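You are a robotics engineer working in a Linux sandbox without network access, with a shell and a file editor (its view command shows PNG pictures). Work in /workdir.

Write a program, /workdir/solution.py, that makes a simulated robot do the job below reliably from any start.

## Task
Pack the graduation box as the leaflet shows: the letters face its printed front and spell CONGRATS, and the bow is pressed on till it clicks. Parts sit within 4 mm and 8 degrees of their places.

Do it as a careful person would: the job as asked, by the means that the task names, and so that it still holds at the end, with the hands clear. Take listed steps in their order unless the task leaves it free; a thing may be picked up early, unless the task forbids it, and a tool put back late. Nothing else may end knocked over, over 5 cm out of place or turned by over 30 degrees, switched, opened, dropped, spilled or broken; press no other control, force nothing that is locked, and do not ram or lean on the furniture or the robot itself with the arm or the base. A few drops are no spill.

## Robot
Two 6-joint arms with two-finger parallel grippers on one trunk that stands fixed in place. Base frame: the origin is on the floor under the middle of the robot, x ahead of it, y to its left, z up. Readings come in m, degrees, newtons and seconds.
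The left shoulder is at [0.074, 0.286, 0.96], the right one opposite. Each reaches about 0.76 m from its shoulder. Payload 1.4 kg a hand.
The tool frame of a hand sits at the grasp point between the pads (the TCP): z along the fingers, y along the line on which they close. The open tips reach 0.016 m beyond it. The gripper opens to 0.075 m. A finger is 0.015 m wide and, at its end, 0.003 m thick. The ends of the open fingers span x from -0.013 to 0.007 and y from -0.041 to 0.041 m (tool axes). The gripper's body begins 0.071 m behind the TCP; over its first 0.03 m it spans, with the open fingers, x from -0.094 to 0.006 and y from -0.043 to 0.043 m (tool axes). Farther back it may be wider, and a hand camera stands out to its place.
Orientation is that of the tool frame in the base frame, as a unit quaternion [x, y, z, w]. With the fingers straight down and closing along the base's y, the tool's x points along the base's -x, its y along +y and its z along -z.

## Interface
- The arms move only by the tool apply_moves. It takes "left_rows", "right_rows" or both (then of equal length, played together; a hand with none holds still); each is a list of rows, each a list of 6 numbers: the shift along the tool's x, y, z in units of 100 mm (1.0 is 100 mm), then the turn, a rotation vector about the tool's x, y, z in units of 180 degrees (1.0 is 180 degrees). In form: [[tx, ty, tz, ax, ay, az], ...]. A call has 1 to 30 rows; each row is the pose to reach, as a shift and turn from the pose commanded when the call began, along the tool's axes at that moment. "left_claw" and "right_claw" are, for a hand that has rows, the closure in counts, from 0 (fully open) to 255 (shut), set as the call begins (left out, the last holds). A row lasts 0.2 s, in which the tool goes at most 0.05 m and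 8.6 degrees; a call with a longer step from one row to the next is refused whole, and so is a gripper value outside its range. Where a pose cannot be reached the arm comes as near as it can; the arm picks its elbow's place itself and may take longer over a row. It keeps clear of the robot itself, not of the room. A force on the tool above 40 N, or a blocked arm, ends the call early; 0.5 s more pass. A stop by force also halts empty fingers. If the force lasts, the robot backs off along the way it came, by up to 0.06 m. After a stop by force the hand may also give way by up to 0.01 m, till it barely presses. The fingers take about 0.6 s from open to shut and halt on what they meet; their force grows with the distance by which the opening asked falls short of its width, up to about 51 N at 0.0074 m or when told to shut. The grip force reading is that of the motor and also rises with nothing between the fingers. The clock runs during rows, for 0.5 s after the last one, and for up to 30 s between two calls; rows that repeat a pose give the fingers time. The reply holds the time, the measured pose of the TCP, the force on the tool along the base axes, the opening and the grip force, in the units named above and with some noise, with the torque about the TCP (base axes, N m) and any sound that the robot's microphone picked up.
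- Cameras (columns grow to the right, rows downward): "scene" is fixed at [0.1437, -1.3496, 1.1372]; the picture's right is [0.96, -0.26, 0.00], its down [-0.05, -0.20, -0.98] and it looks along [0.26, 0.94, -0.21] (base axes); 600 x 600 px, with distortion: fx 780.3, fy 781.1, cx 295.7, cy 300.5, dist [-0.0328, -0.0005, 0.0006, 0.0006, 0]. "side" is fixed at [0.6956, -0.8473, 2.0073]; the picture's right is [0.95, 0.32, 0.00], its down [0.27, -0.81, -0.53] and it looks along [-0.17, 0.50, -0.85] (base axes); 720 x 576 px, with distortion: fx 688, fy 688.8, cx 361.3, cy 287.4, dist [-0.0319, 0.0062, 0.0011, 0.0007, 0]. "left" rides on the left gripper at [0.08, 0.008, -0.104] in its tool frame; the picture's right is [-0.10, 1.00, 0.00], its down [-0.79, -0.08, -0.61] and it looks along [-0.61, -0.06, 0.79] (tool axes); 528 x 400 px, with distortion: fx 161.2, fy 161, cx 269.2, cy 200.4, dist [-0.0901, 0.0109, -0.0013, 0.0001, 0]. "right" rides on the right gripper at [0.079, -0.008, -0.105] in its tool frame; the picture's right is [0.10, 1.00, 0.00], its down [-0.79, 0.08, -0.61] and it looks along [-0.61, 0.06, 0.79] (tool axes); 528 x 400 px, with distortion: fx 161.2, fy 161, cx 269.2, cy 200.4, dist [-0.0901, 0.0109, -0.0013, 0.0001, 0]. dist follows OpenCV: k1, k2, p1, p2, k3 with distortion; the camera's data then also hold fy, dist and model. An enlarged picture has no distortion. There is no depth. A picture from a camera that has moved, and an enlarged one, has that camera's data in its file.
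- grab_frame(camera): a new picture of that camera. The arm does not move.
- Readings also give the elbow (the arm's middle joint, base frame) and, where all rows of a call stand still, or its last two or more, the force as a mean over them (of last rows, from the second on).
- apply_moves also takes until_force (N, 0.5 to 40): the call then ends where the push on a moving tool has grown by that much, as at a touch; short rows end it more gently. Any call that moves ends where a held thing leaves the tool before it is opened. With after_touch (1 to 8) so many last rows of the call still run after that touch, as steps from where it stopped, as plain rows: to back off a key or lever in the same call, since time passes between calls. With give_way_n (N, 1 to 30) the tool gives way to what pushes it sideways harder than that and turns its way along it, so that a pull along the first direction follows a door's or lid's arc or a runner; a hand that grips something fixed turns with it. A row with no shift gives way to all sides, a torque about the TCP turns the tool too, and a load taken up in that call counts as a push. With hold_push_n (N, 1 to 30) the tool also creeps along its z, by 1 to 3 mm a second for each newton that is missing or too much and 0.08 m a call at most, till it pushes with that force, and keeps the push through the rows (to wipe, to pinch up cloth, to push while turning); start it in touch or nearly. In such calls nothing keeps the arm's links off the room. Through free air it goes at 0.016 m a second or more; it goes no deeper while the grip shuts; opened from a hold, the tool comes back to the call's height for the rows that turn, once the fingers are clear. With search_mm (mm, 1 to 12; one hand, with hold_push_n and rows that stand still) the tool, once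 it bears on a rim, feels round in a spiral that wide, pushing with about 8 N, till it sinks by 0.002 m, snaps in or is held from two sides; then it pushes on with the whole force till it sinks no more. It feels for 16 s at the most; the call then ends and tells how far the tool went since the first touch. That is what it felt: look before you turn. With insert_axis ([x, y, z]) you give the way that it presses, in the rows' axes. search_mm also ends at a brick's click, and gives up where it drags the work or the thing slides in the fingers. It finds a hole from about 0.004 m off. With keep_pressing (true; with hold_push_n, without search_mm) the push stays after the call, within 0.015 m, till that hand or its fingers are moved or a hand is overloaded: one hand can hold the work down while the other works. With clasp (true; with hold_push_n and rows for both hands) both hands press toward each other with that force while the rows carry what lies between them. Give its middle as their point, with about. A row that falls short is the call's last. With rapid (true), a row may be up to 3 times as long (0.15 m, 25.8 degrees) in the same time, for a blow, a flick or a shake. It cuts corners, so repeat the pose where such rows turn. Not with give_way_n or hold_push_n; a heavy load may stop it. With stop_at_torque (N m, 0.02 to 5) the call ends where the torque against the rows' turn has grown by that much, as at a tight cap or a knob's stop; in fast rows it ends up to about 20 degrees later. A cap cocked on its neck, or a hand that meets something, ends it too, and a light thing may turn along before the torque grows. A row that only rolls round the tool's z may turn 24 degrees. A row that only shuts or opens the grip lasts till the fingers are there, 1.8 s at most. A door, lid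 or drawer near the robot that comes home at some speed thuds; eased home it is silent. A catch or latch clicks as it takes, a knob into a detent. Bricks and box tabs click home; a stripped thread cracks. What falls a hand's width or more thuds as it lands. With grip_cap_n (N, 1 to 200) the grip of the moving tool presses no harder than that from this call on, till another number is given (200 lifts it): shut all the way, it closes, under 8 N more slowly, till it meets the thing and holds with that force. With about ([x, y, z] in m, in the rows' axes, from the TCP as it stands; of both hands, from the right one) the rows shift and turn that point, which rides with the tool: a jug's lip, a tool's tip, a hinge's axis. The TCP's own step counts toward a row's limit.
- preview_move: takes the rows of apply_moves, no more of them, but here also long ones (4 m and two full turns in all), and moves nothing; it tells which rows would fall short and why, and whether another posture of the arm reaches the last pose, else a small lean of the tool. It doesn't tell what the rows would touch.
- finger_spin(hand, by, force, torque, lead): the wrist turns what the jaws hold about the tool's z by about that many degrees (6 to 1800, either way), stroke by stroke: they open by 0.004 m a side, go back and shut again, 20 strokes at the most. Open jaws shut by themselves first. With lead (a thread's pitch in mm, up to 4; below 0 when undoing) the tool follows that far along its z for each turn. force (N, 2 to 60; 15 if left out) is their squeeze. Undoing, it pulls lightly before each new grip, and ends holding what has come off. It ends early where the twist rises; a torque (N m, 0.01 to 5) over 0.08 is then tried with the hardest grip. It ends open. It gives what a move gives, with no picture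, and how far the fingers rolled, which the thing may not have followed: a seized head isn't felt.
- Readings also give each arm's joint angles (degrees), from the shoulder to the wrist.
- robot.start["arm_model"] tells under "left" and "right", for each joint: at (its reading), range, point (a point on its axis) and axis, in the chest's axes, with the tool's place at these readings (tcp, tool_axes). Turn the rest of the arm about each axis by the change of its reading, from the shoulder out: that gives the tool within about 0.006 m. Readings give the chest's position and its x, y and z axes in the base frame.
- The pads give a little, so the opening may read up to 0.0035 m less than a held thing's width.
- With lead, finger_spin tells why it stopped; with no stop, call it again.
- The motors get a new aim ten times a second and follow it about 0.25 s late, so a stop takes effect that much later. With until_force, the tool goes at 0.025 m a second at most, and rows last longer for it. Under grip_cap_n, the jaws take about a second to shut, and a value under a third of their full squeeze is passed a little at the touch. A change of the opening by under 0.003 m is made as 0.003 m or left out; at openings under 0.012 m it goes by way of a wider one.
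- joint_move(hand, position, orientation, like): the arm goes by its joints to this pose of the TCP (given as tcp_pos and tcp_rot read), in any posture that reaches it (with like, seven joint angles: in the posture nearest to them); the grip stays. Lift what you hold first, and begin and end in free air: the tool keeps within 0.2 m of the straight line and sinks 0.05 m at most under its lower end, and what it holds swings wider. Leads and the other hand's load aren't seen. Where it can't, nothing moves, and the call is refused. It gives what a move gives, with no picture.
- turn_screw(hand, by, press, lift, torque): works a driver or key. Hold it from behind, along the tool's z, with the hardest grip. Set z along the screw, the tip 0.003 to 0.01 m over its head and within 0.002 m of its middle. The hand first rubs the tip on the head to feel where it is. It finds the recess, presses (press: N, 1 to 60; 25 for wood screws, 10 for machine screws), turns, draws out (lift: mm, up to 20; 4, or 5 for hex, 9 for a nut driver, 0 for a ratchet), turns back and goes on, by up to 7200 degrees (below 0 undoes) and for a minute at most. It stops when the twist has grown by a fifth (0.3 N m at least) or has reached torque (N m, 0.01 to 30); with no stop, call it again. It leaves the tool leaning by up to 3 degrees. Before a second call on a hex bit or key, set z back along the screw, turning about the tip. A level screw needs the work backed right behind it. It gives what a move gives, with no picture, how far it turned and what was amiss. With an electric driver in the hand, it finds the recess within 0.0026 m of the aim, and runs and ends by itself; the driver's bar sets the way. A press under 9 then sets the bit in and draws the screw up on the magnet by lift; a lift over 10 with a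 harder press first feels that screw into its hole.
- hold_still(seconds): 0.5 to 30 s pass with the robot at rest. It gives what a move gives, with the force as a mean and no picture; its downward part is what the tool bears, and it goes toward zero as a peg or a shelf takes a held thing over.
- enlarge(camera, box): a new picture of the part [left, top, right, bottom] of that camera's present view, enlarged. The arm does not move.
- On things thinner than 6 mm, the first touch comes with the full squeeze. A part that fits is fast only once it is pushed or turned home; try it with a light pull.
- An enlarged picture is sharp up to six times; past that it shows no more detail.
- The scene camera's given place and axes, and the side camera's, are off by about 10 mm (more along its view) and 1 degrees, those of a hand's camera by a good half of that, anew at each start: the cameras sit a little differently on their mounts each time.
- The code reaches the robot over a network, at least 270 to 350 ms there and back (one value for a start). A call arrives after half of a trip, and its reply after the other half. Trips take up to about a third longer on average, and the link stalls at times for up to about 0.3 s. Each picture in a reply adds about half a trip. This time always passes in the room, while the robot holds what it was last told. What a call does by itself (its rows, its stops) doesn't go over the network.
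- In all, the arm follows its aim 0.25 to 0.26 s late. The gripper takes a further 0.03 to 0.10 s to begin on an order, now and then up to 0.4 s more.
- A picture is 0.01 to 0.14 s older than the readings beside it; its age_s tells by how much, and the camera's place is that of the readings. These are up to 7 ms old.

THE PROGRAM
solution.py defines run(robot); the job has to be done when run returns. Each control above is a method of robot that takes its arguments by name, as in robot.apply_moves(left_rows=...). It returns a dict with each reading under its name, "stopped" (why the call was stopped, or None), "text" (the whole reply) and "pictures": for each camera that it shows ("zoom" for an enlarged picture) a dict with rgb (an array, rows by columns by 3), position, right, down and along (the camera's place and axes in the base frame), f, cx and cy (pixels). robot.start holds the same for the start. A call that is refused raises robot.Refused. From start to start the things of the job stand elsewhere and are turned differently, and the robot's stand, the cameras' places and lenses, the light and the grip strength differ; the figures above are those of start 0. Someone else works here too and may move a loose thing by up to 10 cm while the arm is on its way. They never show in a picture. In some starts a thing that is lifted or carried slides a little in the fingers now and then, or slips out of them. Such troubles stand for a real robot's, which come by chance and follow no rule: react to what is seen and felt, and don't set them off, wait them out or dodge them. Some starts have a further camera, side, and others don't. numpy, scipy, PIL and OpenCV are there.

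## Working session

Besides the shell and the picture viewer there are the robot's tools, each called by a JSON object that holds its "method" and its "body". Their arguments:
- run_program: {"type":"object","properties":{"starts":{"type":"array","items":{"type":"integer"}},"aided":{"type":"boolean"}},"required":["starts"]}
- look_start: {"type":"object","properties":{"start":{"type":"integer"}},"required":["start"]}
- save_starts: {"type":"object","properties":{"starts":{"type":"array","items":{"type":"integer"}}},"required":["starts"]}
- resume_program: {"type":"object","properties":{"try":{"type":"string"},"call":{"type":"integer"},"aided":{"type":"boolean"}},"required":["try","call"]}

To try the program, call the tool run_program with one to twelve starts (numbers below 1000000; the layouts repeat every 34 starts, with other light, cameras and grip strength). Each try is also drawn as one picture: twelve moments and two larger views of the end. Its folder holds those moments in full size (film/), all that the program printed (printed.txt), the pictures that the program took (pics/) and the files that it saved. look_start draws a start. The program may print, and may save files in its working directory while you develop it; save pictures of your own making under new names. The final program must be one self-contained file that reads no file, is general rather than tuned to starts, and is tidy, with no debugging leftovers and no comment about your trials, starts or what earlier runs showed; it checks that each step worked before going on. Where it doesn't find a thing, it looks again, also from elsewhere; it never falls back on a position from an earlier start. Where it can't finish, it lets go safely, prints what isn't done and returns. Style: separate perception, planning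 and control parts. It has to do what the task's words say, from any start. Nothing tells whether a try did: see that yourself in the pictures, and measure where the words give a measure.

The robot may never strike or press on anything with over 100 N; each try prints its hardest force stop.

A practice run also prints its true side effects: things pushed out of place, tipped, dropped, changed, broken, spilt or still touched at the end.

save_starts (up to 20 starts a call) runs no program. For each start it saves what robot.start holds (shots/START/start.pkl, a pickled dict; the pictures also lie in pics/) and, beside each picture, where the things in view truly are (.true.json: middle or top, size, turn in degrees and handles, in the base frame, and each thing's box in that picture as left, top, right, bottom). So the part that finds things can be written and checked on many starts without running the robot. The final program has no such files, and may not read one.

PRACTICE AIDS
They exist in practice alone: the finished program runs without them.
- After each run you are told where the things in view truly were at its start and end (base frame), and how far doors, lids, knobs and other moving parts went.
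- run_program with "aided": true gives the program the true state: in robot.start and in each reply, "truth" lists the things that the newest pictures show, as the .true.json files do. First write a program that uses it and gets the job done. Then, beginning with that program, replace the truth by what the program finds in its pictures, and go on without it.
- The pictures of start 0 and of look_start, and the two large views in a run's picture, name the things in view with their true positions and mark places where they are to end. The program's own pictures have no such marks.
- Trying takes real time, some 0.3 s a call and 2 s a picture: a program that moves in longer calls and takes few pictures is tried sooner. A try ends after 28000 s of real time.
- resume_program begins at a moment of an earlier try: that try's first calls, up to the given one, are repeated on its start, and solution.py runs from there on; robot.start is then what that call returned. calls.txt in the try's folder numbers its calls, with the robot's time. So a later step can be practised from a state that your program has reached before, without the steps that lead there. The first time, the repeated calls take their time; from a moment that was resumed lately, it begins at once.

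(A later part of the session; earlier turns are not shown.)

```bash
cd /workdir && cat src/30_vision.py src/40_calibration.py
```

```text
# ======================================================================================
# Perception: pictures, edges and the fitting of known shapes
# ======================================================================================

def sample(image, pixels):
    """Interpolated values at an array of pixel positions."""
    flat = np.asarray(pixels, np.float32).reshape(-1, 2)
    grid = np.resize(flat, (len(flat) // 256 + 1, 256, 2)) if len(flat) else np.zeros((1, 1, 2), np.float32)
    values = cv2.remap(image, grid, None, cv2.INTER_LINEAR, borderMode=cv2.BORDER_REPLICATE)
    return values.reshape((-1,) + image.shape[2:])[:len(flat)].reshape(pixels.shape[:-1] + image.shape[2:])


def likeness(rgb, wanted):
    """The same hue, also in the shade. Warm hues lie close together and are told apart more finely."""
    wanted = np.array(wanted)
    tolerance = np.interp(abs(wrap(hue(wanted) - 20 * DEG)), [30 * DEG, 90 * DEG], [4 * DEG, 14 * DEG])
    same = ramp(np.abs(wrap(hue(rgb) - hue(wanted))), tolerance + 5 * DEG + 0.012 / (rgb.max(-1) + 0.01), tolerance)
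    return same * ramp(np.ptp(rgb, axis=-1) / (rgb.max(-1) + 0.02) * wanted.max() / np.ptp(wanted), 0.45, 0.7)


def hull(pixels):
    """Indices of the convex outline, in the order that has the outside on the right."""
    return cv2.convexHull(np.asarray(pixels * 16, np.float32), clockwise=False, returnPoints=False).ravel()


def right_of(directions):
    return directions[..., ::-1] * [1, -1] / (length(directions)[..., None] + 1e-12)


def depth_in(polygon, points):
    """How far inside a convex polygon the points lie."""
    normals = right_of(np.roll(polygon, -1, 0) - polygon)
    return np.min(np.sum(polygon * normals, 1) - points @ normals.T, -1)


class View:
    """An undistorted picture of a hand camera, with colours relative to the table's white."""

    def __init__(self, picture, white, joints, lag, gap, model):
        self.rgb = cv2.GaussianBlur(np.minimum(picture["rgb"] / white, 255 / white.max()).astype(np.float32), (0, 0), 0.7)
        self.focal, self.centre = picture["f"], np.array([picture["cx"], picture["cy"]])
        self.size = np.array(self.rgb.shape[1::-1])
        self.joints, self.lag, self.gap, self.model = joints, lag, gap, model
        self.colours = {}
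        self.locate()

    def locate(self):
        """Takes the camera's place from the arm's model as it now stands."""
        self.pose = self.model.camera(self.joints + self.model.play(self.lag))
        self.hand = self.pose @ inverse(self.model.camera_in_hand)

    def project(self, points):
        local = (points - origin(self.pose)) @ self.pose[:3, :3]
        depth = np.maximum(local[..., 2], 0.005)
        return self.focal * local[..., :2] / depth[..., None] + self.centre, depth

    def colour(self, name):
        """For each pixel, how well it matches a named colour or a given (r, g, b), from 0 to 1."""
        if name not in self.colours:
            self.colours[name] = (COLOURS[name](self.rgb) if name in COLOURS else likeness(self.rgb, name)).astype(np.float32)
        return self.colours[name]

    def contains(self, pixels):
        return np.all((pixels > 3) & (pixels < self.size - 4), -1)

    def mask(self, solids, grow):
        mask = np.zeros(self.rgb.shape[:2], np.uint8)
        for solid in solids:
            pixels = np.clip(self.project(solid)[0], -4000, 4000)
            cv2.fillConvexPoly(mask, np.round(pixels[hull(pixels)]).astype(np.int32), 1)
        return cv2.dilate(mask, np.ones((2 * grow + 1,) * 2, np.uint8))

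    def shows(self, pixels):
        """Whether the pixels are in the picture and not taken up by the hand."""
        if "hand" not in self.colours:
            body = lattice([-0.1, 0.006], [-0.06, 0.06], [-0.042, -0.07])
            solids = [carry(self.hand, solid) for solid in finger_solids(self.gap) + [body]]
            self.colours["hand"] = self.mask(solids, 2 + int(self.focal / 150)).astype(np.float32)
        return self.contains(pixels) & (sample(self.colours["hand"], pixels) < 0.5)


def silhouette(view, pose, solids, covers=(), spacing=4):
    """Points on the joint outline of convex solids, and the outward normals in the picture."""
    outlines = []
    for solid in list(solids) + list(covers):
        pixels, depth = view.project(carry(pose, solid))
        if (depth > 0.01).sum() > 2:
            order = np.flatnonzero(depth > 0.01)[hull(pixels[depth > 0.01])]
            outlines.append((solid[order], pixels[order], depth[order]))
    points, normals = [np.zeros((0, 3))], [np.zeros((0, 2))]
    for index, (corners, pixels, depth) in enumerate(outlines[:len(solids)]):
        sides = np.roll(pixels, -1, 0) - pixels
        ends = np.r_[0, np.cumsum(length(sides))]
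        along = np.arange(spacing / 2, min(ends[-1], 20000), spacing)
        a = np.searchsorted(ends, along) - 1
        b = (a + 1) % len(corners)
        share = (along - ends[a]) / length(sides)[a]
        spots = pixels[a] + share[:, None] * sides[a]
        keep = view.contains(spots)
        for other, outline in enumerate(outlines):
            if other != index:
                keep &= depth_in(outline[1], spots) < (0.0 if other > index else -0.05)
        share = share * depth[a] / (share * depth[a] + (1 - share) * depth[b])
        points.append((corners[a] + share[:, None] * (corners[b] - corners[a]))[keep])
        normals.append(right_of(sides[a])[keep])
    return np.concatenate(points), np.concatenate(normals)


def picture_normals(view, pose, points, tangents, outward):
    """Normals in the picture of curves in space, on the side to which the outward vectors point."""
    pixels = view.project(carry(pose, points))[0]
    normals = right_of(view.project(carry(pose, points + 0.1 * MM * tangents))[0] - pixels)
    side = np.sum((view.project(carry(pose, points + 0.1 * MM * outward))[0] - pixels) * normals, 1)
    return normals * np.where(side < 0, -1, 1)[:, None]


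def find_edges(view, colour, pixels, normals, reach):
    """Along each normal, the place within reach (pixels) where the colour ends, and if there is one."""
    steps = np.arange(-np.ceil(reach) - 3, np.ceil(reach) + 4)
    profile = sample(view.colour(colour), pixels[:, None] + steps[:, None] * normals[:, None])
    fall = (profile[:, :-6] + profile[:, 1:-5] + profile[:, 2:-4]
            - profile[:, 4:-2] - profile[:, 5:-1] - profile[:, 6:]) / 3
    best = np.argmax(fall - 0.25 * (steps[3:-3] / reach) ** 2, 1)
    offset = steps[3:-3][best]
    steps = np.arange(-3.5, 3.6, 0.5)
    colours = sample(view.rgb, pixels[:, None] + (offset[:, None] + steps)[..., None] * normals[:, None])
    contrast = colours[:, :3].mean(1) - colours[:, -3:].mean(1)
    slope = np.maximum(-np.diff(np.einsum("ntc,nc->nt", colours, contrast), axis=1), 0)
    slope = np.maximum(slope - 0.4 * slope.max(1, keepdims=True), 0) + 1e-12
    offset = offset + slope @ (steps[:-1] + 0.25) / slope.sum(1)
    return pixels + offset[:, None] * normals, fall[np.arange(len(best)), best] > 0.35


@dataclass
class Fit:
    pose: np.ndarray
    information: np.ndarray
    support: float
    points: int


def visible_contour(view, shape, pose, blockers):
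    for points, normals, colour in shape.contour(view, pose):
        world = carry(pose, points)
        pixels = view.project(world)[0]
        keep = view.contains(pixels) if shape.is_hand else view.shows(pixels)
        for blocker in blockers:
            keep &= ~blocker.hides(origin(view.pose), world)
        if keep.any():
            yield points[keep], normals[keep], colour


def fit_shape(views, shape, pose, spread, reaches, blockers=(), prior=None):
    """Moves the shape onto the edges of the pictures.

    The spread is how far it may differ from the prior, in its own axes. Each of the reaches is
    one round, in which edges are looked for that far from the shape's contour.
    """
    prior = pose if prior is None else prior
    stiffness = np.diag(1 / np.square(spread))
    for reach in reaches:
        matches, expected = [], 0
        for view in views:
            for points, normals, colour in visible_contour(view, shape, pose, blockers):
                pixels, depth = view.project(carry(pose, points))
                edges, found = find_edges(view, colour, pixels, normals, max(2.5, reach * view.focal / depth.mean()))
                matches.append((view, points[found], normals[found], edges[found]))
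                expected += len(points)
        for _ in range(3):
            information, pull, close = np.zeros((6, 6)), stiffness @ unscrew(inverse(pose) @ prior), 0
            for view, points, normals, edges in matches:
                pixels, depth = view.project(carry(pose, points))
                zoom = view.focal / depth
                miss = np.sum((edges - pixels) * normals, 1)
                slope = np.c_[normals, -np.sum(normals * (pixels - view.centre), 1) / view.focal] * zoom[:, None]
                slope = slope @ view.pose[:3, :3].T @ pose[:3, :3]
                slope = np.c_[slope, np.cross(points, slope)]
                noise = 0.35 + zoom * reach / 6
                weight = min(1, 40 / (len(points) + 1)) / (noise ** 2 + miss ** 2)
                information += slope.T @ (weight[:, None] * slope)
                pull += slope.T @ (weight * miss)
                close += np.sum(np.abs(miss) < 2 * noise)
            pose = pose @ screw(np.linalg.solve(information + stiffness, pull))
    return Fit(pose, information, close / max(expected, 1), expected)


def contrast(views, colour, marked, blank, poses):
    """For each pose, the colour's mean at the marked points less that at the blank ones."""
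    means = []
    for points in (marked, blank):
        amount, count = 0.0, 0.2 * len(points)
        for view in views:
            pixels = view.project(carry(poses, points))[0]
            seen = view.shows(pixels)
            amount, count = amount + np.sum(seen * sample(view.colour(colour), pixels), -1), count + seen.sum(-1)
        means.append((amount, count - 0.2 * len(points), count))
    (on, on_count, on_full), (off, off_count, off_full) = means
    trust = np.minimum(on_count / on_full, off_count / off_full)
    return trust * (on / np.maximum(on_count, 1) - off / np.maximum(off_count, 1))


def climb(score, pose, reach, step, yaw_reach, yaw_step):
    """The pose nearby with the best score, from a coarse grid and a finer one."""
    for spans in ((reach, step, yaw_reach, yaw_step), (step, step / 3, yaw_step, yaw_step / 3)):
        shifts, yaws = (np.arange(-span, span + by / 2, by) for span, by in (spans[:2], spans[2:]))
        x, y, yaw = lattice(shifts, shifts, yaws).T
        poses = pose @ upright(x, y, 0, yaw)
        pose = poses[np.argmax(score(poses))]
    return pose


PLAN_CELL = 3 * MM
PLAN_X, PLAN_Y = np.arange(0.1, 1.0, PLAN_CELL), np.arange(-0.8, 0.8, PLAN_CELL)


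def plan_map(views, colour, height):
    """Where the views agree that the colour is at this height; one half where none shows anything."""
    points = lattice(PLAN_X, PLAN_Y, [height])
    layers = []
    for view in views:
        pixels = view.project(points)[0]
        ray = points - origin(view.pose)
        seen = view.shows(pixels) & (length(ray[:, :2]) < -1.9 * ray[:, 2])
        layers.append(np.where(seen, sample(view.colour(colour), pixels), np.nan))
    layers = np.sort(layers, 0)
    lowest = np.take_along_axis(layers, np.isfinite(layers).sum(0, keepdims=True) // 4, 0)
    return np.nan_to_num(lowest, nan=0.5).astype(np.float32).reshape(len(PLAN_X), len(PLAN_Y))


def candidates(views, shape, table, count=1, allowed=None):
    """The places on the table where the shape's pattern shows best, as (score, pose)."""
    plan = plan_map(views, shape.plan_colour, table + shape.plan_height * shape.unit)
    reach = int(1.25 * shape.radius / PLAN_CELL) + 3
    x, y = np.mgrid[-reach:reach + 1, -reach:reach + 1] * PLAN_CELL / shape.unit
    scores = []
    for yaw in shape.plan_yaws:
        inside, outside = shape.pattern(x * np.cos(yaw) + y * np.sin(yaw), y * np.cos(yaw) - x * np.sin(yaw))
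        scores.append(cv2.filter2D(plan, -1, (inside / inside.sum() - outside / outside.sum()).astype(np.float32)))
    score, which, spots = np.max(scores, 0).ravel(), np.argmax(scores, 0).ravel(), lattice(PLAN_X, PLAN_Y)
    if allowed:
        score[~allowed(spots)] = -1
    found = []
    for _ in range(count):
        best = np.argmax(score)
        found.append((float(score[best]), upright(*spots[best], table, shape.plan_yaws[which[best]])))
        score[length(spots - spots[best]) < 0.04] = -1
    return found


class Eye:
    """The camera on one hand."""

    WIDE = (100, 20, 440, 277)
    FINGERS = (180, 150, 360, 286)

    def __init__(self, robot, arm):
        self.robot, self.arm = robot, arm
        first = robot.start["pictures"][arm.side]
        self.lens = first["f"], np.array([first["cx"], first["cy"]]), first["dist"]
        self.size = np.array(first["rgb"].shape[1::-1])
        self.mount = inverse(arm.reading) @ self.stated_pose(first)
        arm.model.mount = arm.model.camera_in_hand = self.mount
        self.tints, self.level = [], 180.0

    @staticmethod
    def stated_pose(picture):
        pose = shift(*picture["position"])
        pose[:3, :3] = Rotation.from_matrix(np.c_[picture["right"], picture["down"], picture["along"]]).as_matrix()
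        return pose

    def look(self, box=WIDE):
        picture = self.robot.enlarge(camera=self.arm.side, box=[int(edge) for edge in box])["pictures"]["zoom"]
        joints = self.arm.model.backward(self.stated_pose(picture) @ inverse(self.mount))
        return View(picture, self.white(picture["rgb"]), joints, self.arm.lag, self.arm.gap, self.arm.model)

    def white(self, rgb):
        """The table's colour in this picture: the camera's tint at the picture's exposure."""
        pixels = cv2.resize(np.asarray(rgb, np.float32), None, fx=0.25, fy=0.25, interpolation=cv2.INTER_AREA).reshape(-1, 3)
        if len(self.tints) < 15:
            usable = pixels[pixels.max(1) < 245]
            bright = np.median(usable[usable.min(1) >= np.percentile(usable.min(1), 70)], 0)
            self.tints.append(bright / bright.mean())
        tint = np.median(self.tints, 0)
        plain = pixels / tint
        plain = plain[(saturation(plain) < 0.05) & (plain.min(1) > 90)]
        if len(plain) > 0.03 * len(pixels):
            self.level = np.percentile(plain.mean(1), 65)
        return (tint * self.level).astype(np.float32)

    def look_at(self, points):
        """A picture that is filled by the points."""
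        focal, centre, distortion = self.lens
        local = carry(inverse(self.arm.model.camera(self.arm.joints)), points)
        rays = np.clip(local[:, :2] / np.maximum(local[:, 2:], 0.01), -1.5, 1.5)
        radius = np.sum(rays ** 2, 1, keepdims=True)
        pixels = centre + focal * rays * (1 + distortion[0] * radius + distortion[1] * radius ** 2)
        low, high = pixels.min(0), pixels.max(0)
        half = self.size / 2 * np.clip(np.max((high - low) / self.size), 1 / 6, 0.68)
        middle = np.clip((low + high) / 2, half, self.size - half)
        return self.look(np.r_[middle - half, middle + half])


# ======================================================================================
# Perception: calibration of both arms on the box
# ======================================================================================

class Calibration:
    """The errors of both arms, the table's height and the kit's scale, from many views of the box."""

    # Joint offsets, sag, camera mount, drift, backlash and tilt of the shoulder, as in Kinematics.
    USUAL = np.r_[np.zeros(6), [0.035 * DEG] * 2, np.zeros(10), -0.5 * DEG, 0, Kinematics.BACKLASH, [-0.22 * DEG] * 2]
    SPREAD = np.r_[np.array([0.4, 0.4, 0.5, 3.5, 2.5, 2.5, 0.03, 0.03]) * DEG, [7 * MM] * 3, [0.5 * DEG] * 3,
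                   [0.03] * 3, [0.5 * DEG] * 3, 0.2 * Kinematics.BACKLASH, [0.2 * DEG] * 2]
    SLACK = np.r_[[0.6 * MM] * 3, [0.12 * DEG] * 3]
    MIDDLE = np.array([0, 25, 80, 70, 90, 0]) * DEG

    def __init__(self, models, table):
        self.models = models
        self.mounts = {side: model.mount for side, model in models.items()}
        self.sights = {side: [] for side in models}
        self.errors = {side: np.zeros(len(self.SPREAD)) for side in models}
        self.first_table = table
        self.fingers_seen = dict.fromkeys(models, False)
        self.kit = np.array([0.5, 0, table, 0, 0.97])

    @property
    def box(self):
        return upright(*self.kit[:4])

    @property
    def scale(self):
        return self.kit[4]

    def guesses(self, side, view):
        """Where the box may be; an arm without any sight yet may be far off."""
        if self.sights[side]:
            yield self.box
            return
        for table in self.kit[2] + np.array([0, 0.03, -0.03]):
            pose = candidates([view], Box(self.scale), table)[0][1]
            yield pose @ turn(Z, np.pi * round((self.kit[3] - heading(pose)) / np.pi))

    def sight(self, side, view):
        """Looks for the box in one more view and refines that arm. Returns whether it was found."""
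        reaches = np.array([40, 30, 25, 20, 14, 9, 5, 3, 2, 1]) * MM
        fit = max((fit_shape([view], Box(self.scale), guess, [0.03] * 3 + [5 * DEG] * 3, reaches)
                   for guess in self.guesses(side, view)), key=lambda fit: fit.support)
        if fit.support < (0.7 if self.sights[side] else 0.85) or fit.points < 40:
            return False
        first_arm = not any(sights for other, sights in self.sights.items() if other != side)
        if first_arm and not self.sights[side]:
            self.kit[[0, 1, 3]] = *origin(fit.pose)[:2], heading(fit.pose)
        lever = inverse(fit.pose) @ view.hand
        stretched = ramp(view.joints[2], 45 * DEG, 25 * DEG)
        slack = unscrew(lever @ screw(np.diag(self.SLACK * (1 + stretched))) @ inverse(lever))
        covariance = np.linalg.inv(fit.information + np.eye(6)) + slack.T @ slack
        seen = inverse(view.pose) @ fit.pose
        seen[:3, 3] /= self.scale
        self.sights[side].append((view.joints, view.lag, seen, np.linalg.cholesky(np.linalg.inv(covariance)).T))
        self.refine([side], first_arm, 8)
        return True

    def sight_fingers(self, side, views):
        """Finds the camera's true place on the hand from the outline of the fingers."""
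        model = self.models[side]
        for view in views:
            view.pose = model.camera_in_hand
        reaches = np.array([14, 10, 7, 5, 3, 2, 1, 1]) * MM
        fit = fit_shape(views, Fingers(), np.eye(4), [8 * MM] * 3 + [0.5 * DEG] * 3, reaches)
        self.fingers_seen[side] = fit.support > 0.5
        model.camera_in_hand = inverse(fit.pose) @ model.camera_in_hand if self.fingers_seen[side] else model.mount
        self.refine([other for other, sights in self.sights.items() if sights])

    def refine(self, sides, with_kit=True, rounds=30):
        """Fits from the present values and afresh; near a stretched elbow the fit has false minima."""
        def misses(values, least_bend):
            if with_kit:
                self.kit = values[-5:].copy()
            self.errors.update(zip(sides, values[:len(sides) * len(self.SPREAD)].reshape(len(sides), -1).copy()))
            usual = [(self.kit[2] - self.first_table) / 0.05, (self.scale - 0.97) / 0.05]
            return np.concatenate([usual] + [self.apply(side, least_bend) for side in sides])

        def solve(values, least_bend=0.0):
            return least_squares(misses, values, loss="soft_l1", f_scale=2, x_scale=steps, max_nfev=rounds, args=[least_bend])

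        errors, kit = np.concatenate([self.errors[side] for side in sides]), self.kit[:5 * with_kit]
        steps = np.r_[np.ones(len(errors)), np.full(len(kit), 0.01)]
        results = solve(np.r_[errors, kit]), solve(solve(np.r_[0 * errors, kit], 50 * DEG).x)
        misses(min(results, key=lambda result: result.cost).x, 0.0)

    def apply(self, side, least_bend):
        """Puts the errors into the arm's model. Returns how badly they fit, in standard deviations."""
        model = self.models[side]
        values = self.USUAL + self.errors[side] * self.SPREAD
        model.offsets, model.flex, mount, model.drift, model.backlash, tilt = np.split(values, [6, 8, 14, 20, 26])
        model.mount = self.mounts[side] @ screw(mount)
        model.stance = shift(*model.base) @ turn(X, model.sign * tilt[0]) @ turn(Y, tilt[1]) @ shift(*-model.base)
        astray = origin(model.camera(self.MIDDLE) @ inverse(model.mount)) - origin(model.forward(self.MIDDLE))
        used = [sight[0][2] > least_bend for sight in self.sights[side]]
        loose = origin(model.mount @ inverse(model.camera_in_hand)) * self.fingers_seen[side]
        return np.r_[self.errors[side], astray / (6 * MM), loose / (1.5 * MM), self.misfit(side)[used].ravel()]

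    def misfit(self, side):
        model = self.models[side]
        joints, lags, seen, weights = map(np.array, zip(*self.sights[side]))
        expected = inverse(model.camera(joints + model.play(lags))) @ self.box
        expected[:, :3, 3] /= self.scale
        return np.einsum("nij,nj->ni", weights, unscrew(inverse(seen) @ expected))
```

```bash
cd /workdir && cat src/45_survey.py src/50_planning.py
```

```text
# ======================================================================================
# Perception: what stands where
# ======================================================================================

@dataclass(eq=False)
class Thing:
    name: str
    shape: Shape
    pose: np.ndarray
    base: "Thing" = None

    def __post_init__(self):
        self.level = self.pose[2, 3]

    @property
    def middle(self):
        return carry(self.pose, [0, 0, self.shape.height / 2])

    def hides(self, camera, points):
        return self.shape.hides(carry(inverse(self.pose), camera), carry(inverse(self.pose), points))

    def distance(self, points):
        """From each point to the thing; negative inside it and under it."""
        x, y, z = np.moveaxis(carry(inverse(self.pose), points), -1, 0)
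        nearest = np.inf
        for middle_x, middle_y, half_x, half_y, rounding, top in self.shape.columns:
            beside = corner_distance(np.abs(x - middle_x) - half_x, np.abs(y - middle_y) - half_y) - rounding
            nearest = np.minimum(nearest, corner_distance(beside, z - top))
        return nearest

    def beside(self, spots):
        """From each spot of the table to the thing's footprint."""
        return self.distance(np.concatenate([spots[..., :2], np.full(spots.shape[:-1] + (1,), -1.0)], -1))


def corner_distance(first, second):
    return np.hypot(np.maximum(first, 0), np.maximum(second, 0)) + np.minimum(np.maximum(first, second), 0)


def best_views(views, point, radius, count):
    """The views that show the point largest and from the steepest angle."""
    def merit(view):
        ray = origin(view.pose) - point
        return view.focal / length(ray) * (max(ray[2], 0) / length(ray)) ** 1.5

    showing = [view for view in views if view.shows(view.project(point + circle(radius, 0))[0]).all()]
    return sorted(showing, key=merit, reverse=True)[:count]


def narrowing(reach):
    return np.r_[reach, np.geomspace(reach, MM, 6)]


def colours_at(views, points):
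    return np.concatenate([np.zeros((0, 3))] + [sample(view.rgb, view.project(points)[0]) for view in views])


def clear_of(things, margin):
    return lambda spots: np.min([thing.beside(spots) for thing in things], 0) > margin


def table_outline(views, table, things):
    """The convex outline of the plain surface round the things."""
    plain = (plan_map(views, "table", table) > 0.7).astype(np.uint8)
    patches = cv2.connectedComponents(cv2.morphologyEx(plain, cv2.MORPH_OPEN, np.ones((9, 9), np.uint8)))[1].ravel()
    spots = lattice(PLAN_X, PLAN_Y)
    spots = spots[(patches > 0) & np.isin(patches, patches[~clear_of(things, 0.02)(spots)])]
    return spots[hull(spots * 1000)]


class Scene:
    """All parts of the kit. The cakes are listed in no order, the picks in the order of their letters."""

    def __init__(self, views, box, scale, chest):
        self.table, self.scale = box[2, 3], scale
        self.things = []
        self.box = self.add("box", Box(scale), box)
        self.insert = self.find("insert", Insert(scale), views)
        self.rack = self.find("rack", Rack(scale), views)
        self.lid = self.find("lid", Lid(scale), views)
        self.leaflet = self.find_leaflet(views)
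        self.outline = table_outline(views, self.table, self.things)
        self.cakes, self.bow = self.find_round_things(views)
        self.picks = self.find_picks(views)
        self.add("stand", Stand(), shift(*chest))

    def add(self, *description):
        self.things.append(Thing(*description))
        return self.things[-1]

    def move(self, thing, pose):
        """Notes a new pose of the thing, and of all that stands on it."""
        for other in self.things:
            if other.base is thing:
                self.move(other, pose @ inverse(thing.pose) @ other.pose)
        thing.pose = pose

    def others(self, *things):
        return [thing for thing in self.things if thing not in things]

    def blockers(self, thing):
        """What may hide a part of the thing."""
        return [other for other in self.others(thing) if other.beside(thing.middle) < thing.shape.radius + 0.1]

    def measure(self, thing, views, reach):
        """Fits a thing that stands within reach of where it is thought to be."""
        prior = upright(*origin(thing.pose)[:2], thing.level, heading(thing.pose))
        guess = thing.shape.settle(views, thing.pose, reach)
        spread = [reach, reach, 2.5 * MM, 0.4 * DEG, 0.4 * DEG, 10 * DEG]
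        return fit_shape(views, thing.shape, guess, spread, narrowing(reach), self.blockers(thing), prior)

    def measure_held(self, thing, view):
        """Fits a thing in the fingers, and tells whether it has slid there, as it has if that fits clearly better."""
        def fit(pose, reach):
            found = fit_shape([view], shape, squash @ pose, [reach] * 3 + [reach / 0.04] * 3, narrowing(reach), self.blockers(thing))
            return replace(found, pose=inverse(squash) @ found.pose)

        def merit(found):
            return found.support - length(origin(found.pose @ inverse(thing.pose) @ pad) - origin(pad)) / 0.06

        shape, pad = thing.shape, view.hand @ shift(*PAD)
        share = min(1, (view.gap + 0.8 * MM) / (shape.grip.width * shape.unit)) if shape.soft else 1
        squash = pad @ np.diag([1, share, 1, 1]) @ inverse(pad)
        first = fit(thing.pose, 2 * MM)
        if first.support > shape.sure_support:
            return first, False
        x, z, angle = lattice([-5 * MM, 0, 5 * MM], [0, -5 * MM, -10 * MM], [-10 * DEG, 10 * DEG]).T
        slid = max((fit(pose, 4 * MM) for pose in shift(z=z) @ pad @ shift(x) @ turn(Y, angle) @ inverse(pad) @ thing.pose), key=merit)
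        return (slid, True) if merit(slid) > merit(first) + 0.1 else (first, False)

    def find(self, name, shape, views):
        score, pose = candidates(views, shape, self.table, 1, clear_of(self.things, 0.04))[0]
        if score < shape.least_score:
            raise Trouble(f"the {name} was not found")
        return self.add(name, shape, pose)

    def find_again(self, thing, views):
        """Looks for the thing round its last place. Returns whether it was found."""
        last, clear = thing.pose, clear_of([other for other in self.others(thing) if not other.base], 0.012)
        for _, pose in candidates(views, thing.shape, self.table, 6, lambda spots: clear(spots) & (length(spots - last[:2, 3]) < 0.2)):
            self.move(thing, pose @ turn(Z, np.pi * round((heading(last) - heading(pose)) / np.pi)))
            best = best_views(views, thing.middle, 0.02, 2)
            fit = best and self.measure(thing, best, 12 * MM)
            if fit: note("again", thing, best, fit)
            if fit and fit.support > thing.shape.least_support:
                self.move(thing, upright(*origin(fit.pose), heading(fit.pose)))
                return True
        self.move(thing, last)
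        return False

    def find_leaflet(self, views):
        def score(poses):
            return shape.pictures(views, poses) * clear_of(self.things, -0.02)(carry(poses, shape.footprint)).all(-1)

        shape, behind = Leaflet(self.scale), upright(*origin(self.box.pose) + [0.25, 0, 0], -np.pi / 2)
        pose = climb(score, behind, 0.18, 0.015, 18 * DEG, 6 * DEG)
        if score(pose) < shape.least_score:
            raise Trouble("the leaflet was not found")
        return self.add("leaflet", shape, pose)

    def round_things(self, views, allowed, count):
        """Candidates for cakes and the bow: their score, how plainly icing shows, their colour and their pose."""
        cake, found = Cake(self.scale), []
        for score, pose in candidates(views, cake, self.table, count, allowed):
            best = best_views(views, carry(pose, [0, 0, 0.03]), 0.022, 1)
            if best and score > cake.least_score:
                settled = cake.settle(best, pose)
                icing = cake.icing(best, settled)
                crumb = np.median(colours_at(best, carry(settled, cake.spokes(np.pi / 8))), 0)
                found.append((score, icing, crumb, settled if icing > cake.LEAST_ICING else pose))
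        return found

    def find_round_things(self, views):
        clear = clear_of(self.things, 0.012)
        found = self.round_things(views, lambda spots: clear(spots) & (depth_in(self.outline, spots) > 0.01), 30)
        iced = [entry for entry in found if entry[1] > Cake.LEAST_ICING][:len(FLAVOURS)]
        golden = [pose for _, icing, colour, pose in found if icing <= Cake.LEAST_ICING and COLOURS["gold"](colour) > 0.9]
        if len(iced) < len(FLAVOURS) or not golden:
            raise Trouble("a cake or the bow was not found")
        misses = length(np.array([entry[2] for entry in iced])[:, None] - [CRUMBS[flavour] for flavour in FLAVOURS])
        cakes = [self.add(FLAVOURS[j] + " cake", Cake(self.scale), iced[i][3]) for i, j in zip(*linear_sum_assignment(misses))]
        bow = Bow(self.scale)
        return cakes, self.add("bow", bow, bow.settle(best_views(views, carry(golden[0], [0, 0, 0.03]), 0.022, 1), golden[0]))

    def find_picks(self, views):
        unit = self.rack.shape.unit
        poses = self.rack.pose @ shift(*Rack.HOLES.T * unit, Rack.FLOOR * unit)
        disc = lattice(np.arange(-12, 13, 2), np.arange(-6, 7, 2), Pick.MIDDLE + np.arange(0, 15, 2)) * unit
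        colours = []
        for pose in poses:
            pixels = colours_at(best_views(views, carry(pose, disc.mean(0)), 0.008, 2), carry(pose, disc))
            if not len(pixels):
                raise Trouble("a letter pick was not found")
            colours.append(np.median(pixels[vivid(pixels) >= np.percentile(vivid(pixels), 85)], 0))
        order = linear_sum_assignment(wrap(LETTER_HUES[:, None] - hue(np.array(colours))) ** 2)[1]
        return [self.add("pick " + letter, Pick(self.scale, letter, tuple(colours[i])), poses[i], self.rack) for letter, i in zip(LETTERS, order)]


# ======================================================================================
# Planning
# ======================================================================================

def viewing_poses(model, target, table, count):
    """Poses that look at the target from as different joint angles as possible, in a short tour."""
    distance, tilt, swing, roll = lattice([0.24, 0.3, 0.36], np.arange(0, 50, 10) * DEG,
                                          np.arange(-45, 46, 15) * DEG, np.array([-25, 0, 25]) * DEG).T
    poses = tool_pose(np.zeros(3), model.azimuth(target) + swing, tilt) @ turn(Z, roll)
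    aim = origin(model.camera_in_hand) + distance[:, None] * [-0.17, 0, 0.985]
    poses[:, :3, 3] = target - np.einsum("nij,nj->ni", poses[:, :3, :3], aim)
    cameras = origin(poses @ model.camera_in_hand)
    good = (model.margin(poses) > 3 * DEG) & (origin(poses)[:, 2] > table + 0.15) & (cameras[:, 2] > table + 0.18)
    good &= (origin(poses)[:, 0] < target[0] + 0.02) & (length(origin(poses)[:, :2] - model.base[:2]) > 0.27)
    poses = poses[good & (model.joints(poses, 2)[:, 2] > 32 * DEG)]
    joints = model.joints(poses) * [2, 1, 1, 1, 1, 0.5]
    chosen = [np.argmin(length(joints - joints.mean(0)))]
    while len(chosen) < count:
        chosen.append(np.argmax(length(joints[:, None] - joints[chosen]).min(1)))
    tour = [chosen.pop(0)]
    while chosen:
        tour.append(chosen.pop(np.argmin(length(joints[chosen] - joints[tour[-1]]))))
    return poses[tour]


def radial_pose(model, outward, radius, height, tilt):
    """A pose in the arm's own plane; the angle counts from straight ahead towards the arm's side."""
    azimuth = -model.sign * outward * DEG
    point = model.base + [radius * np.cos(azimuth), radius * np.sin(azimuth), height]
    return tool_pose(point, azimuth, tilt * DEG)


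PARKING = (35, 0.3, 0.03, 5)
FIRST_LOOKS = [(0.0, 0.0), (0.06, 0.0), (0.0, 0.12), (0.0, -0.12), (-0.08, 0.0)]
SEARCH = [(0.0, 0.0), (0.0, 0.1), (0.0, -0.1), (-0.1, 0.0), (0.08, 0.0)]
SURVEY = {"left": [(-0.08, -0.03), (-0.12, 0.2), (0.1, 0.16), (0.1, 0.42), (-0.12, 0.46)],
          "right": [(0.06, -0.02), (-0.12, -0.12), (0.12, -0.36), (-0.1, -0.42), (-0.18, -0.28)]}


def overview_pose(model, target, distance=0.38):
    """The pose from which the target is seen best: steeply, clear of the fingers, from about that far."""
    radius, height, tilt = lattice(np.arange(0.26, 0.56, 0.02), np.arange(0.17, 0.38, 0.02), np.arange(-10, 41, 4) * DEG).T
    azimuth = model.azimuth(target)
    points = np.c_[model.base[:2] + radius[:, None] * [np.cos(azimuth), np.sin(azimuth)], target[2] + height]
    poses = tool_pose(points, azimuth, tilt)
    cameras = poses @ model.camera_in_hand
    rays, seen = target - origin(cameras), carry(inverse(cameras), target)
    cost = (length(rays[:, :2]) / rays[:, 2]) ** 2 + 4 * (length(rays) / distance - 1) ** 2
    cost += 6 * (np.arctan2(seen[:, 1], seen[:, 2]) + 28 * DEG) ** 2
    allowed = (model.margin(poses) > 0) & (length(points[:, :2] - model.base[:2]) < max(0.3, length(target[:2] - model.base[:2]) - 0.05))
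    return poses[np.argmin(np.where(allowed, cost, np.inf))]
```

```bash
cd /workdir && cat src/55_moves.py src/60_control.py
```

```text
# ======================================================================================
# Planning: grasps, moves and paths
# ======================================================================================

HOVER = 0.04
TILTS = np.r_[np.arange(4, 53, 4), 54, 56, 58, 62, 66] * DEG


def twists(shape):
    return turn(Z, np.arange(shape.symmetry) * 2 * np.pi / shape.symmetry)


def grasps(shape):
    """The hand's poses in the part's frame, for each turn of its symmetry and each way to hold it."""
    grip = shape.grip
    x, y, azimuth, _ = np.repeat(grip.spots, len(TILTS), 0).T
    hands = tool_pose(np.c_[x, y, 0 * x] * shape.unit, azimuth, np.resize(TILTS, len(x))) @ shift(*-PAD)
    hands[:, 2, 3] += np.maximum(grip.height * shape.unit, grip.floor * shape.unit - carry(hands, TIP)[:, 2])
    return twists(shape)[:, None] @ hands


def opening(shape):
    return min(FULL_GAP, shape.grip.width * shape.unit + 2 * shape.grip.slack * MM)


def letting_go(shape):
    return opening(shape) - 6 * MM


def awkwardness(model, hands):
    """How badly the arm stands at these poses; infinite out of reach."""
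    joints = model.joints(hands, 2)
    margin = np.minimum(joints - JOINT_LOW, JOINT_HIGH - joints).min(-1)
    radial = model.azimuth(origin(hands))
    swing = np.abs(wrap(np.arctan2(-hands[..., 0, 1], hands[..., 1, 1]) - radial))
    cost = ((np.pi - lean(hands)) / (40 * DEG)) ** 2 + (swing / (60 * DEG)) ** 2 + 2 * ramp(margin, 8 * DEG, 0) ** 2
    cost += 5 * ramp(joints[..., 2], 80 * DEG, JOINT_LOW[2]) ** 2 + 3 * ramp(model.sign * radial, 55 * DEG, 85 * DEG)
    return np.where((margin > 0) & (swing < 85 * DEG) & (np.abs(radial) < 85 * DEG), cost, np.inf)


def crowding(hands, gap, obstacles, table):
    """How close the hand comes to things at these poses; infinite where it would touch them."""
    centres, radii = hand_balls(gap)
    points = carry(hands, centres)
    near = [thing for thing in obstacles if length(origin(hands) - thing.middle).min(initial=1) < thing.shape.radius + 0.2]
    gaps = np.array([(distance - radii).min(-1) for distance in [points[..., 2] - table] + [thing.distance(points) for thing in near]])
    return np.where(gaps.min(0) > MM, np.sum(4 * ramp(gaps, 10 * MM, 0) ** 3, 0), np.inf)


@dataclass
class Seat:
    """A part's place: a point of its base, how deep it goes in there, and the thing that it lines up with."""

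    base: Thing
    point: np.ndarray
    depth: float
    guide: Thing

    @classmethod
    def on_table(cls, pose):
        spot = Thing("table", None, pose)
        return cls(spot, np.zeros(3), 0.01, spot)

    @property
    def pose(self):
        return upright(*carry(self.base.pose, self.point), heading(self.guide.pose))

    def holds(self, thing):
        miss = inverse(self.pose) @ thing.pose
        turned = thing.shape.symmetry <= 2 and abs(wrap(heading(miss), np.pi)) > 6 * DEG
        return length(origin(miss)[:2]) < 4 * MM and abs(miss[2, 3]) < 4 * MM and not turned


@dataclass
class Move:
    """The arm that is to move a thing, and the pose of its hand in the thing's frame."""

    side: str
    grasp: np.ndarray
    cost: float


class Planner:
    def __init__(self, scene, models):
        self.scene, self.models = scene, models

    def hand_costs(self, side, hands, gap, thing):
        model = self.models[side]
        cost = awkwardness(model, hands) + 0.2 * awkwardness(model, shift(z=0.6 * HOVER) @ hands)
        within = np.isfinite(cost)
        cost[within] += crowding(hands[within], gap, self.scene.others(thing), self.scene.table)
        return cost

    def costs(self, thing, pose, gap):
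        """For each arm, each turn and each grasp, the cost of having the thing at that pose."""
        hands = pose @ grasps(thing.shape)
        clear = Thing(thing.name, thing.shape, pose).distance(carry(hands[0], CAMERA)) > CAMERA_RADIUS + 4 * MM
        own = np.where(clear, np.repeat(thing.shape.grip.spots, len(TILTS), 0)[:, 3], np.inf)
        return np.array([own + self.hand_costs(side, hands, gap, thing) for side in self.models])

    def taking(self, thing, pose):
        return self.costs(thing, pose, opening(thing.shape))

    def putting(self, thing, pose):
        costs = self.costs(thing, pose, letting_go(thing.shape))
        return costs + thing.shape.snug * 12 * ramp(np.resize(TILTS, costs.shape[-1]), 36 * DEG, 56 * DEG)

    def cheapest(self, thing, costs):
        arm, twist, style = np.unravel_index(np.argmin(costs), costs.shape)
        return Move(list(self.models)[arm], grasps(thing.shape)[twist, style], costs.min())

    def best_move(self, thing, taking, putting):
        return self.cheapest(thing, taking + putting.min(1, keepdims=True))

    def transfer(self, thing, goal):
        return self.best_move(thing, self.taking(thing, thing.pose), self.putting(thing, goal))

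    def drag(self, thing, goal):
        """A move along the table that keeps one grasp all the way."""
        return self.cheapest(thing, np.mean([self.taking(thing, pose) for pose in slide(thing.pose, goal, 4)], 0))

    def attitude(self, side, thing, hold, goal):
        """How to turn and tip a thing at its goal, as it lies in the hand, so that the arm stands well."""
        axis = np.r_[inverse(hold)[:2, 1], 0]
        shares = np.linspace(-1, 1, 5)
        attitudes = twists(thing.shape)[:, None] @ screw(np.outer(shares * thing.shape.most_lean, np.r_[0, 0, 0, axis]))
        cost = self.hand_costs(side, goal @ attitudes @ inverse(hold), letting_go(thing.shape), thing) + 3 * np.abs(shares)
        return attitudes[np.unravel_index(np.argmin(cost), cost.shape)] if np.isfinite(cost.min()) else None

    def pressing(self, thing):
        """The arm that is to press on top of the thing with shut fingers, and the pose of its hand."""
        top, choices = carry(thing.pose, [0, 0, thing.shape.height]), []
        for side, model in self.models.items():
            hands = tool_pose(top, model.azimuth(top), TILTS) @ shift(*-TIP)
            choices += zip(self.hand_costs(side, hands, 0, thing), itertools.repeat(side), hands)
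        return min(choices, key=lambda choice: choice[0])[1:]

    def room(self, shape, poses, obstacles):
        """At each pose, the least distance from the part's footprint to the table's edge and to the obstacles."""
        rims = carry(poses, shape.footprint)
        edge = depth_in(self.scene.outline, rims[..., :2])
        return np.min([edge] + [thing.beside(rims) for thing in obstacles], 0).min(-1)

    def free_places(self, thing, reserved=(), count=24):
        """Places to set the thing down, those first that are handy for an arm and near to it."""
        yaws = [0] if thing.shape.symmetry > 2 else np.arange(0, 180, 30) * DEG
        x, y, yaw = lattice(np.arange(0.25, 0.7, 0.03), np.arange(-0.66, 0.67, 0.03), yaws).T
        poses = upright(x, y, self.scene.table, yaw)
        room = self.room(thing.shape, poses, self.scene.others(thing) + list(reserved))
        handy = np.min([np.abs(length(np.c_[x, y] - model.base[:2]) - 0.38) for model in self.models.values()], 0)
        order = np.argsort(handy + 0.3 * apart(poses, thing.pose) - 2 * np.minimum(room, 0.05))
        return poses[order[room[order] > 0.02][:count]]

    def stopover(self, thing, goal=None, reserved=()):
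        """The best place to set the thing down on its way to the goal, the move there, and the cost of both moves."""
        taking = self.taking(thing, thing.pose)
        putting = np.zeros(taking.shape) if goal is None else self.putting(thing, goal)
        best = None, None, np.inf
        for place in self.free_places(thing, reserved):
            there = self.taking(thing, place)
            move = self.best_move(thing, taking, there)
            cost = move.cost + self.best_move(thing, there, putting).cost
            if cost < best[2]:
                best = place, move, cost
        return best

    def tow(self, insert, goal):
        """How to draw the insert nearer with shut fingers in a hole: the arm, the hand's path and where it ends."""
        side = min(self.models, key=lambda side: length(self.models[side].base - insert.middle))
        model, putting, best = self.models[side], self.putting(insert, goal), (np.inf, None, None)
        holes = carry(insert.pose, np.c_[SLOTS, np.full(len(SLOTS), 3)] * insert.shape.unit)
        swings, tilts = np.meshgrid(np.array([-20, 0, 20]) * DEG, TILTS, indexing="ij")
        for hole, slant in itertools.product(holes[np.argsort(length(holes - model.base))[:4]], np.arange(-60, 61, 20) * DEG):
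            way = -turn(Z, model.azimuth(hole) + slant)[:3, 0]
            tips = hole + np.arange(0, 0.17, 0.02)[:, None] * way
            hands = tool_pose(tips[:, None, None], model.azimuth(tips)[:, None, None] + swings, tilts) @ shift(*-TIP)
            costs = self.hand_costs(side, hands, 0, insert)
            for count, pose in enumerate(trail(insert.pose, tips + 0.022 * way, 0.012), 2):
                worst = costs[:count].min(2).max(0)
                if not np.isfinite(worst.min()) or self.room(insert.shape, pose, self.scene.others(insert)) < 0:
                    break
                taking = self.taking(insert, pose)
                cost = 0.5 * worst.min() + min(taking.min(), 15) + min(self.best_move(insert, taking, putting).cost, 12)
                cost += 20 * max(length(origin(pose) - model.base), 0.6)
                if cost < best[0]:
                    chosen = np.argmin(worst)
                    best = cost, hands[np.arange(count), chosen, costs[:count, chosen].argmin(1)], pose
        if best[1] is None:
            raise Trouble("the insert is out of reach")
        return side, *best[1:]

    def swept(self, thing, goal):
        return [Thing(thing.name, thing.shape, pose) for pose in slide(thing.pose, goal, 7)]

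    def in_the_way(self, thing, goal):
        swept = self.swept(thing, goal)
        return [other for other in self.scene.cakes + [self.scene.bow]
                if min(part.beside(other.middle) for part in swept) < other.shape.radius + 0.02]

    def packing_cost(self, poses):
        """How awkward the corner slots are to fill, with the box at each of these poses."""
        scene, cost = self.scene, 0
        for side, shape, height in (("left", scene.cakes[0].shape, 4), ("right", scene.picks[0].shape, 20)):
            hands = grasps(shape)[::max(1, shape.symmetry // 8)].reshape(-1, 4, 4)
            for x, y in (SLOTS[0], SLOTS[3], SLOTS[4], SLOTS[7]):
                slots = poses @ shift(x * shape.unit, y * shape.unit, height * shape.unit)
                cost = cost + np.minimum(awkwardness(self.models[side], slots[:, None] @ hands).min(1), 12)
        return cost

    def packing_places(self):
        """Places for the box, the best first: handy for both arms, with little to clear away."""
        scene, box = self.scene, self.scene.box
        x, y, yaw = lattice(np.arange(-0.2, 0.01, 0.02), np.arange(-0.09, 0.1, 0.03), np.arange(-20, 31, 10) * DEG).T
        poses = upright(*(origin(box.pose) + np.c_[x, y, 0 * x]).T, heading(box.pose) + yaw)
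        fixed = [scene.rack, scene.insert, scene.lid]
        room = np.min([self.room(box.shape, pose, fixed) for pose in slide(box.pose, poses, 5)[1:]], 0)
        poses = np.r_[[box.pose], poses[room > 0.02]]
        cost = self.packing_cost(poses) + 4 * (np.arange(len(poses)) > 0)
        cost += [1.0 * len(self.in_the_way(box, pose)) for pose in poses]
        return poses[np.argsort(cost)], np.sort(cost)


def slide(first, last, count):
    """Poses from one upright pose to another."""
    share = np.linspace(0, 1, count).reshape((-1,) + (1,) * (np.ndim(last) - 2))
    points = origin(first) + share[..., None] * (origin(last) - origin(first))
    return upright(*np.moveaxis(points, -1, 0), heading(first) + share * wrap(heading(last) - heading(first)))


def trail(pose, hooks, play, gyration=0.085):
    """The poses of a flat thing that a hook with some play draws along a line of points."""
    point = carry(inverse(pose), hooks[0])
    for hook in hooks[1:] - play * unit_length(hooks[1] - hooks[0]):
        lever = np.cross([0, 0, 1], carry(pose, point) - origin(pose)) / gyration
        step = np.linalg.solve(np.eye(3) + np.outer(lever, lever), hook - carry(pose, point))
        pose = upright(*origin(pose) + step, heading(pose) + lever @ step / gyration)
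        yield pose


def blend(first, last, shares=np.linspace(0, 1, 16)):
    """Poses along the straight line from one to the other."""
    poses = first @ screw(shares[:, None] * unscrew(inverse(first) @ last))
    poses[:, :3, 3] = origin(first) + shares[:, None] * (origin(last) - origin(first))
    return poses


def swing(model, first, last, dip):
    """Poses from one to the other that go round the arm's base, drawn in by the dip at half way."""
    time = np.linspace(0, 1, 32)
    shares = time - (dip > 0) * 0.9 * np.sin(2 * np.pi * time) / (2 * np.pi)
    planes = shift(*model.base) @ turn(Z, np.interp(shares, [0, 1], model.azimuth(origin(np.array([first, last])))))
    local = blend(inverse(planes[0]) @ first, inverse(planes[-1]) @ last, shares)
    local[:, 0, 3] -= np.clip(local[:, 0, 3] - 0.3, 0, dip * np.sin(np.pi * time))
    return planes @ local


def bent(joints, least):
    """Draws the hand towards the shoulder as far as is needed to keep the elbow bent."""
    return joints + np.maximum(least - joints[..., 2:3], 0) * [0, -0.49, 1, -0.51, 0, 0]


def within_reach(model, poses, least_bend):
    return model.forward(bent(model.backward(poses), least_bend))


def route(scene, model, first, last, gap, load=None):
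    """The way up and the way across, as low as is safe with that load and high without one."""
    centres, radii = hand_balls(gap)
    if load:
        centres = np.r_[centres, carry(inverse(first) @ load.pose, load.shape.footprint)]
        radii = np.r_[radii, np.full(len(centres) - len(radii), 5 * MM + 0.15 * load.shape.radius)]
    bends = np.clip(model.backward(np.array([first, last]))[:, 2], 30 * DEG, 45 * DEG)
    lowest, ways = max(first[2, 3], last[2, 3], 0 if load else scene.table + 0.135), []
    for height in lowest + np.arange(0, 0.17, 0.015):
        up, down = (within_reach(model, blend(end, shift(z=height - end[2, 3]) @ end), bend) for end, bend in zip((first, last), bends))
        for dip in (0, 0.06, 0.12):
            across = within_reach(model, swing(model, up[-1], down[-1], dip), np.linspace(*bends, 32)[:, None])
            points = carry(across, centres)
            room = min((thing.distance(points) - radii).min() - thing.shape.berth for thing in scene.others(load))
            if room > 0:
                return up, across
            ways.append((room, up, across))
    return max(ways, key=lambda way: way[0])[1:]


# ======================================================================================
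# Control
# ======================================================================================

class Friction:
    """How far a joint's command has to run ahead of the joint, refined from every free move."""

    def __init__(self):
        self.learned = np.zeros((2, 6))
        self.count = np.zeros((2, 6))

    @staticmethod
    def lag(joints, direction):
        band = np.array([0.3, 0.45 + 0.12 * abs(gravity_load(joints)[0]), 1.1, 1.3, 1.05, 1.05]) * DEG
        return np.array([0, -0.3, -0.3, 0, 0, 0]) * DEG + direction * band

    def lead(self, joints, direction):
        back, forth = self.learned
        return self.lag(joints, direction) + (forth + back) / 2 + direction * (forth - back) / 2

    def learn(self, direction, miss):
        for joint in np.flatnonzero(direction):
            index = (int(direction[joint] > 0), joint)
            self.count[index] += 1
            self.learned[index] += np.clip(miss[joint], -DEG, DEG) * max(1 / (self.count[index] + 1), 0.15)


class Arm:
    """Moves one arm along paths of joint angles and works its gripper."""

    EASING = np.array([0, 0.6, 0.7, 0.6, 0, 0])
    STIFFNESS = np.array([80, 80, 80, 10, 10, 10])

    def __init__(self, robot, side):
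        self.robot, self.side = robot, side
        self.model = Kinematics(side, robot.start["chest position"])
        self.friction = Friction()
        self.note(robot.start)
        self.command, self.lag, self.weight = self.motors.copy(), np.zeros(6), 0.0

    def note(self, reply):
        self.reply = reply
        self.reading = shift(*reply[self.side + "_tcp_pos"])
        self.reading[:3, :3] = Rotation.from_quat(reply[self.side + "_tcp_rot"]).as_matrix()
        self.motors = self.model.backward(self.reading)
        self.gap = reply[self.side + "_finger_gap"]

    @property
    def joints(self):
        return self.motors + self.model.play(self.lag)

    @property
    def pose(self):
        return self.model.hand(self.joints)

    def strides(self, first, second, metres, angle):
        """How many steps of that size lie between two sets of joint angles."""
        poses = self.model.forward(np.linspace(first, second, 9))
        steps = unscrew(inverse(poses[:-1]) @ poses[1:])
        return 8 * max(length(steps[:, :3]).max() / metres, length(steps[:, 3:]).max() / angle)

    def send(self, commands, **options):
        """Plays joint commands as rows. Returns why the robot stopped early, if it did."""
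        rows = [self.command]
        for command in commands:
            count = int(self.strides(rows[-1], command, 0.046, 8 * DEG)) + 1
            rows += list(np.linspace(rows[-1], command, count + 1)[1:])
        for start in range(1, len(rows), 30):
            chunk = np.array(rows[start:start + 30])
            steps = unscrew(inverse(self.model.forward(self.command)) @ self.model.forward(chunk))
            options[self.side + "_rows"] = (steps / ([0.1] * 3 + [np.pi] * 3)).tolist()
            self.note(self.robot.apply_moves(**options))
            if self.reply["stopped"]:
                self.lag = self.friction.lag(self.motors, 0)
                self.command, self.weight = self.motors + self.lag, 0.0
                return self.reply["stopped"]
            self.command = chunk[-1]
        return None

    def anchor(self):
        """States the present command outright: rows are relative, and their rounding adds up."""
        pose = self.model.forward(self.command)
        try:
            self.note(self.robot.joint_move(hand=self.side, position=origin(pose).tolist(),
                                            orientation=Rotation.from_matrix(pose[:3, :3]).as_quat().tolist(),
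                                            like=np.insert(self.command / DEG, 2, 0).tolist()))
        except self.robot.Refused:
            pass

    def follow(self, path, free=True, **options):
        """Drives the joints through the path, each command leading its joint by the friction."""
        easing = self.EASING * (self.friction.lag(self.joints, 0) - self.lag)
        commands, previous = [], self.joints
        direction, run = np.zeros(6), np.zeros(6)
        for joints in path:
            step = joints - previous
            moving = np.abs(step) > 1e-5
            run = np.where(moving & (np.sign(step) != direction), 0, run) + np.abs(step)
            direction = np.where(moving, np.sign(step), direction)
            lag = np.where(direction, self.friction.lag(joints, direction), self.lag + easing)
            leading = joints - self.model.play(lag) + self.friction.lead(joints, direction)
            if self.weight:
                leading -= self.weight * self.sag(joints)
            commands.append(np.where(direction, leading, self.command + easing))
            previous = joints
        self.lag = lag
        stopped = self.send(commands + commands[-1:], **options)
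        if free and not stopped:
            self.friction.learn(direction * (run > 1.5 * DEG), path[-1] - self.joints)
        return stopped

    def paced(self, waypoints, stride):
        """Rows from here through the joint angles that start and end gently."""
        waypoints = np.r_[[self.joints], np.clip(bent(np.array(waypoints), JOINT_LOW[2]), JOINT_LOW - 2 * DEG, JOINT_HIGH + 2 * DEG)]
        ends = np.cumsum([0] + [self.strides(a, b, stride, 6 * DEG) for a, b in zip(waypoints, waypoints[1:])])
        share = np.linspace(0, 1, int(1.4 * ends[-1]) + 3)[1:]
        share -= 0.7 * np.sin(2 * np.pi * share) / (2 * np.pi)
        return np.array([np.interp(share * ends[-1], ends, angles) for angles in waypoints.T]).T

    def travel(self, pose, stride=0.035, **options):
        return self.follow(self.paced([self.model.joints(pose)], stride), **options)

    def glide(self, poses, stride, **options):
        """Follows the poses, of which the first is about the present one."""
        joints = self.model.joints(poses)
        joints += (self.joints - joints[0]) * np.linspace(1, 0, len(joints))[:, None]
        return self.follow(self.paced(joints[1:], stride), **options)

    def rest(self):
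        """Takes the lead off the joints, which would otherwise creep on."""
        self.follow([self.joints], free=False)

    def sag(self, joints):
        """How far each joint gives way to one newton of weight at the fingertips."""
        return -self.model.jacobian(joints, TIP)[2] / self.STIFFNESS

    def bear(self, weight, rows=1):
        """Sets the commands against a weight in the hand. A negative one makes it press straight down."""
        last = self.command - (weight - self.weight) * self.sag(self.joints)
        self.weight = weight
        return self.send(list(np.linspace(self.command, last, rows + 1)[1:]) + [last] * 2)

    def jaws(self, gap):
        return {self.side + "_claw": int(np.clip(round(255 * (1 - gap / FULL_GAP)), 0, 255))}

    def open_to(self, gap):
        self.send([self.command] * 2, **self.jaws(gap))

    def grip(self, force):
        self.send([self.command] * 2, grip_cap_n=force, **self.jaws(0))
```

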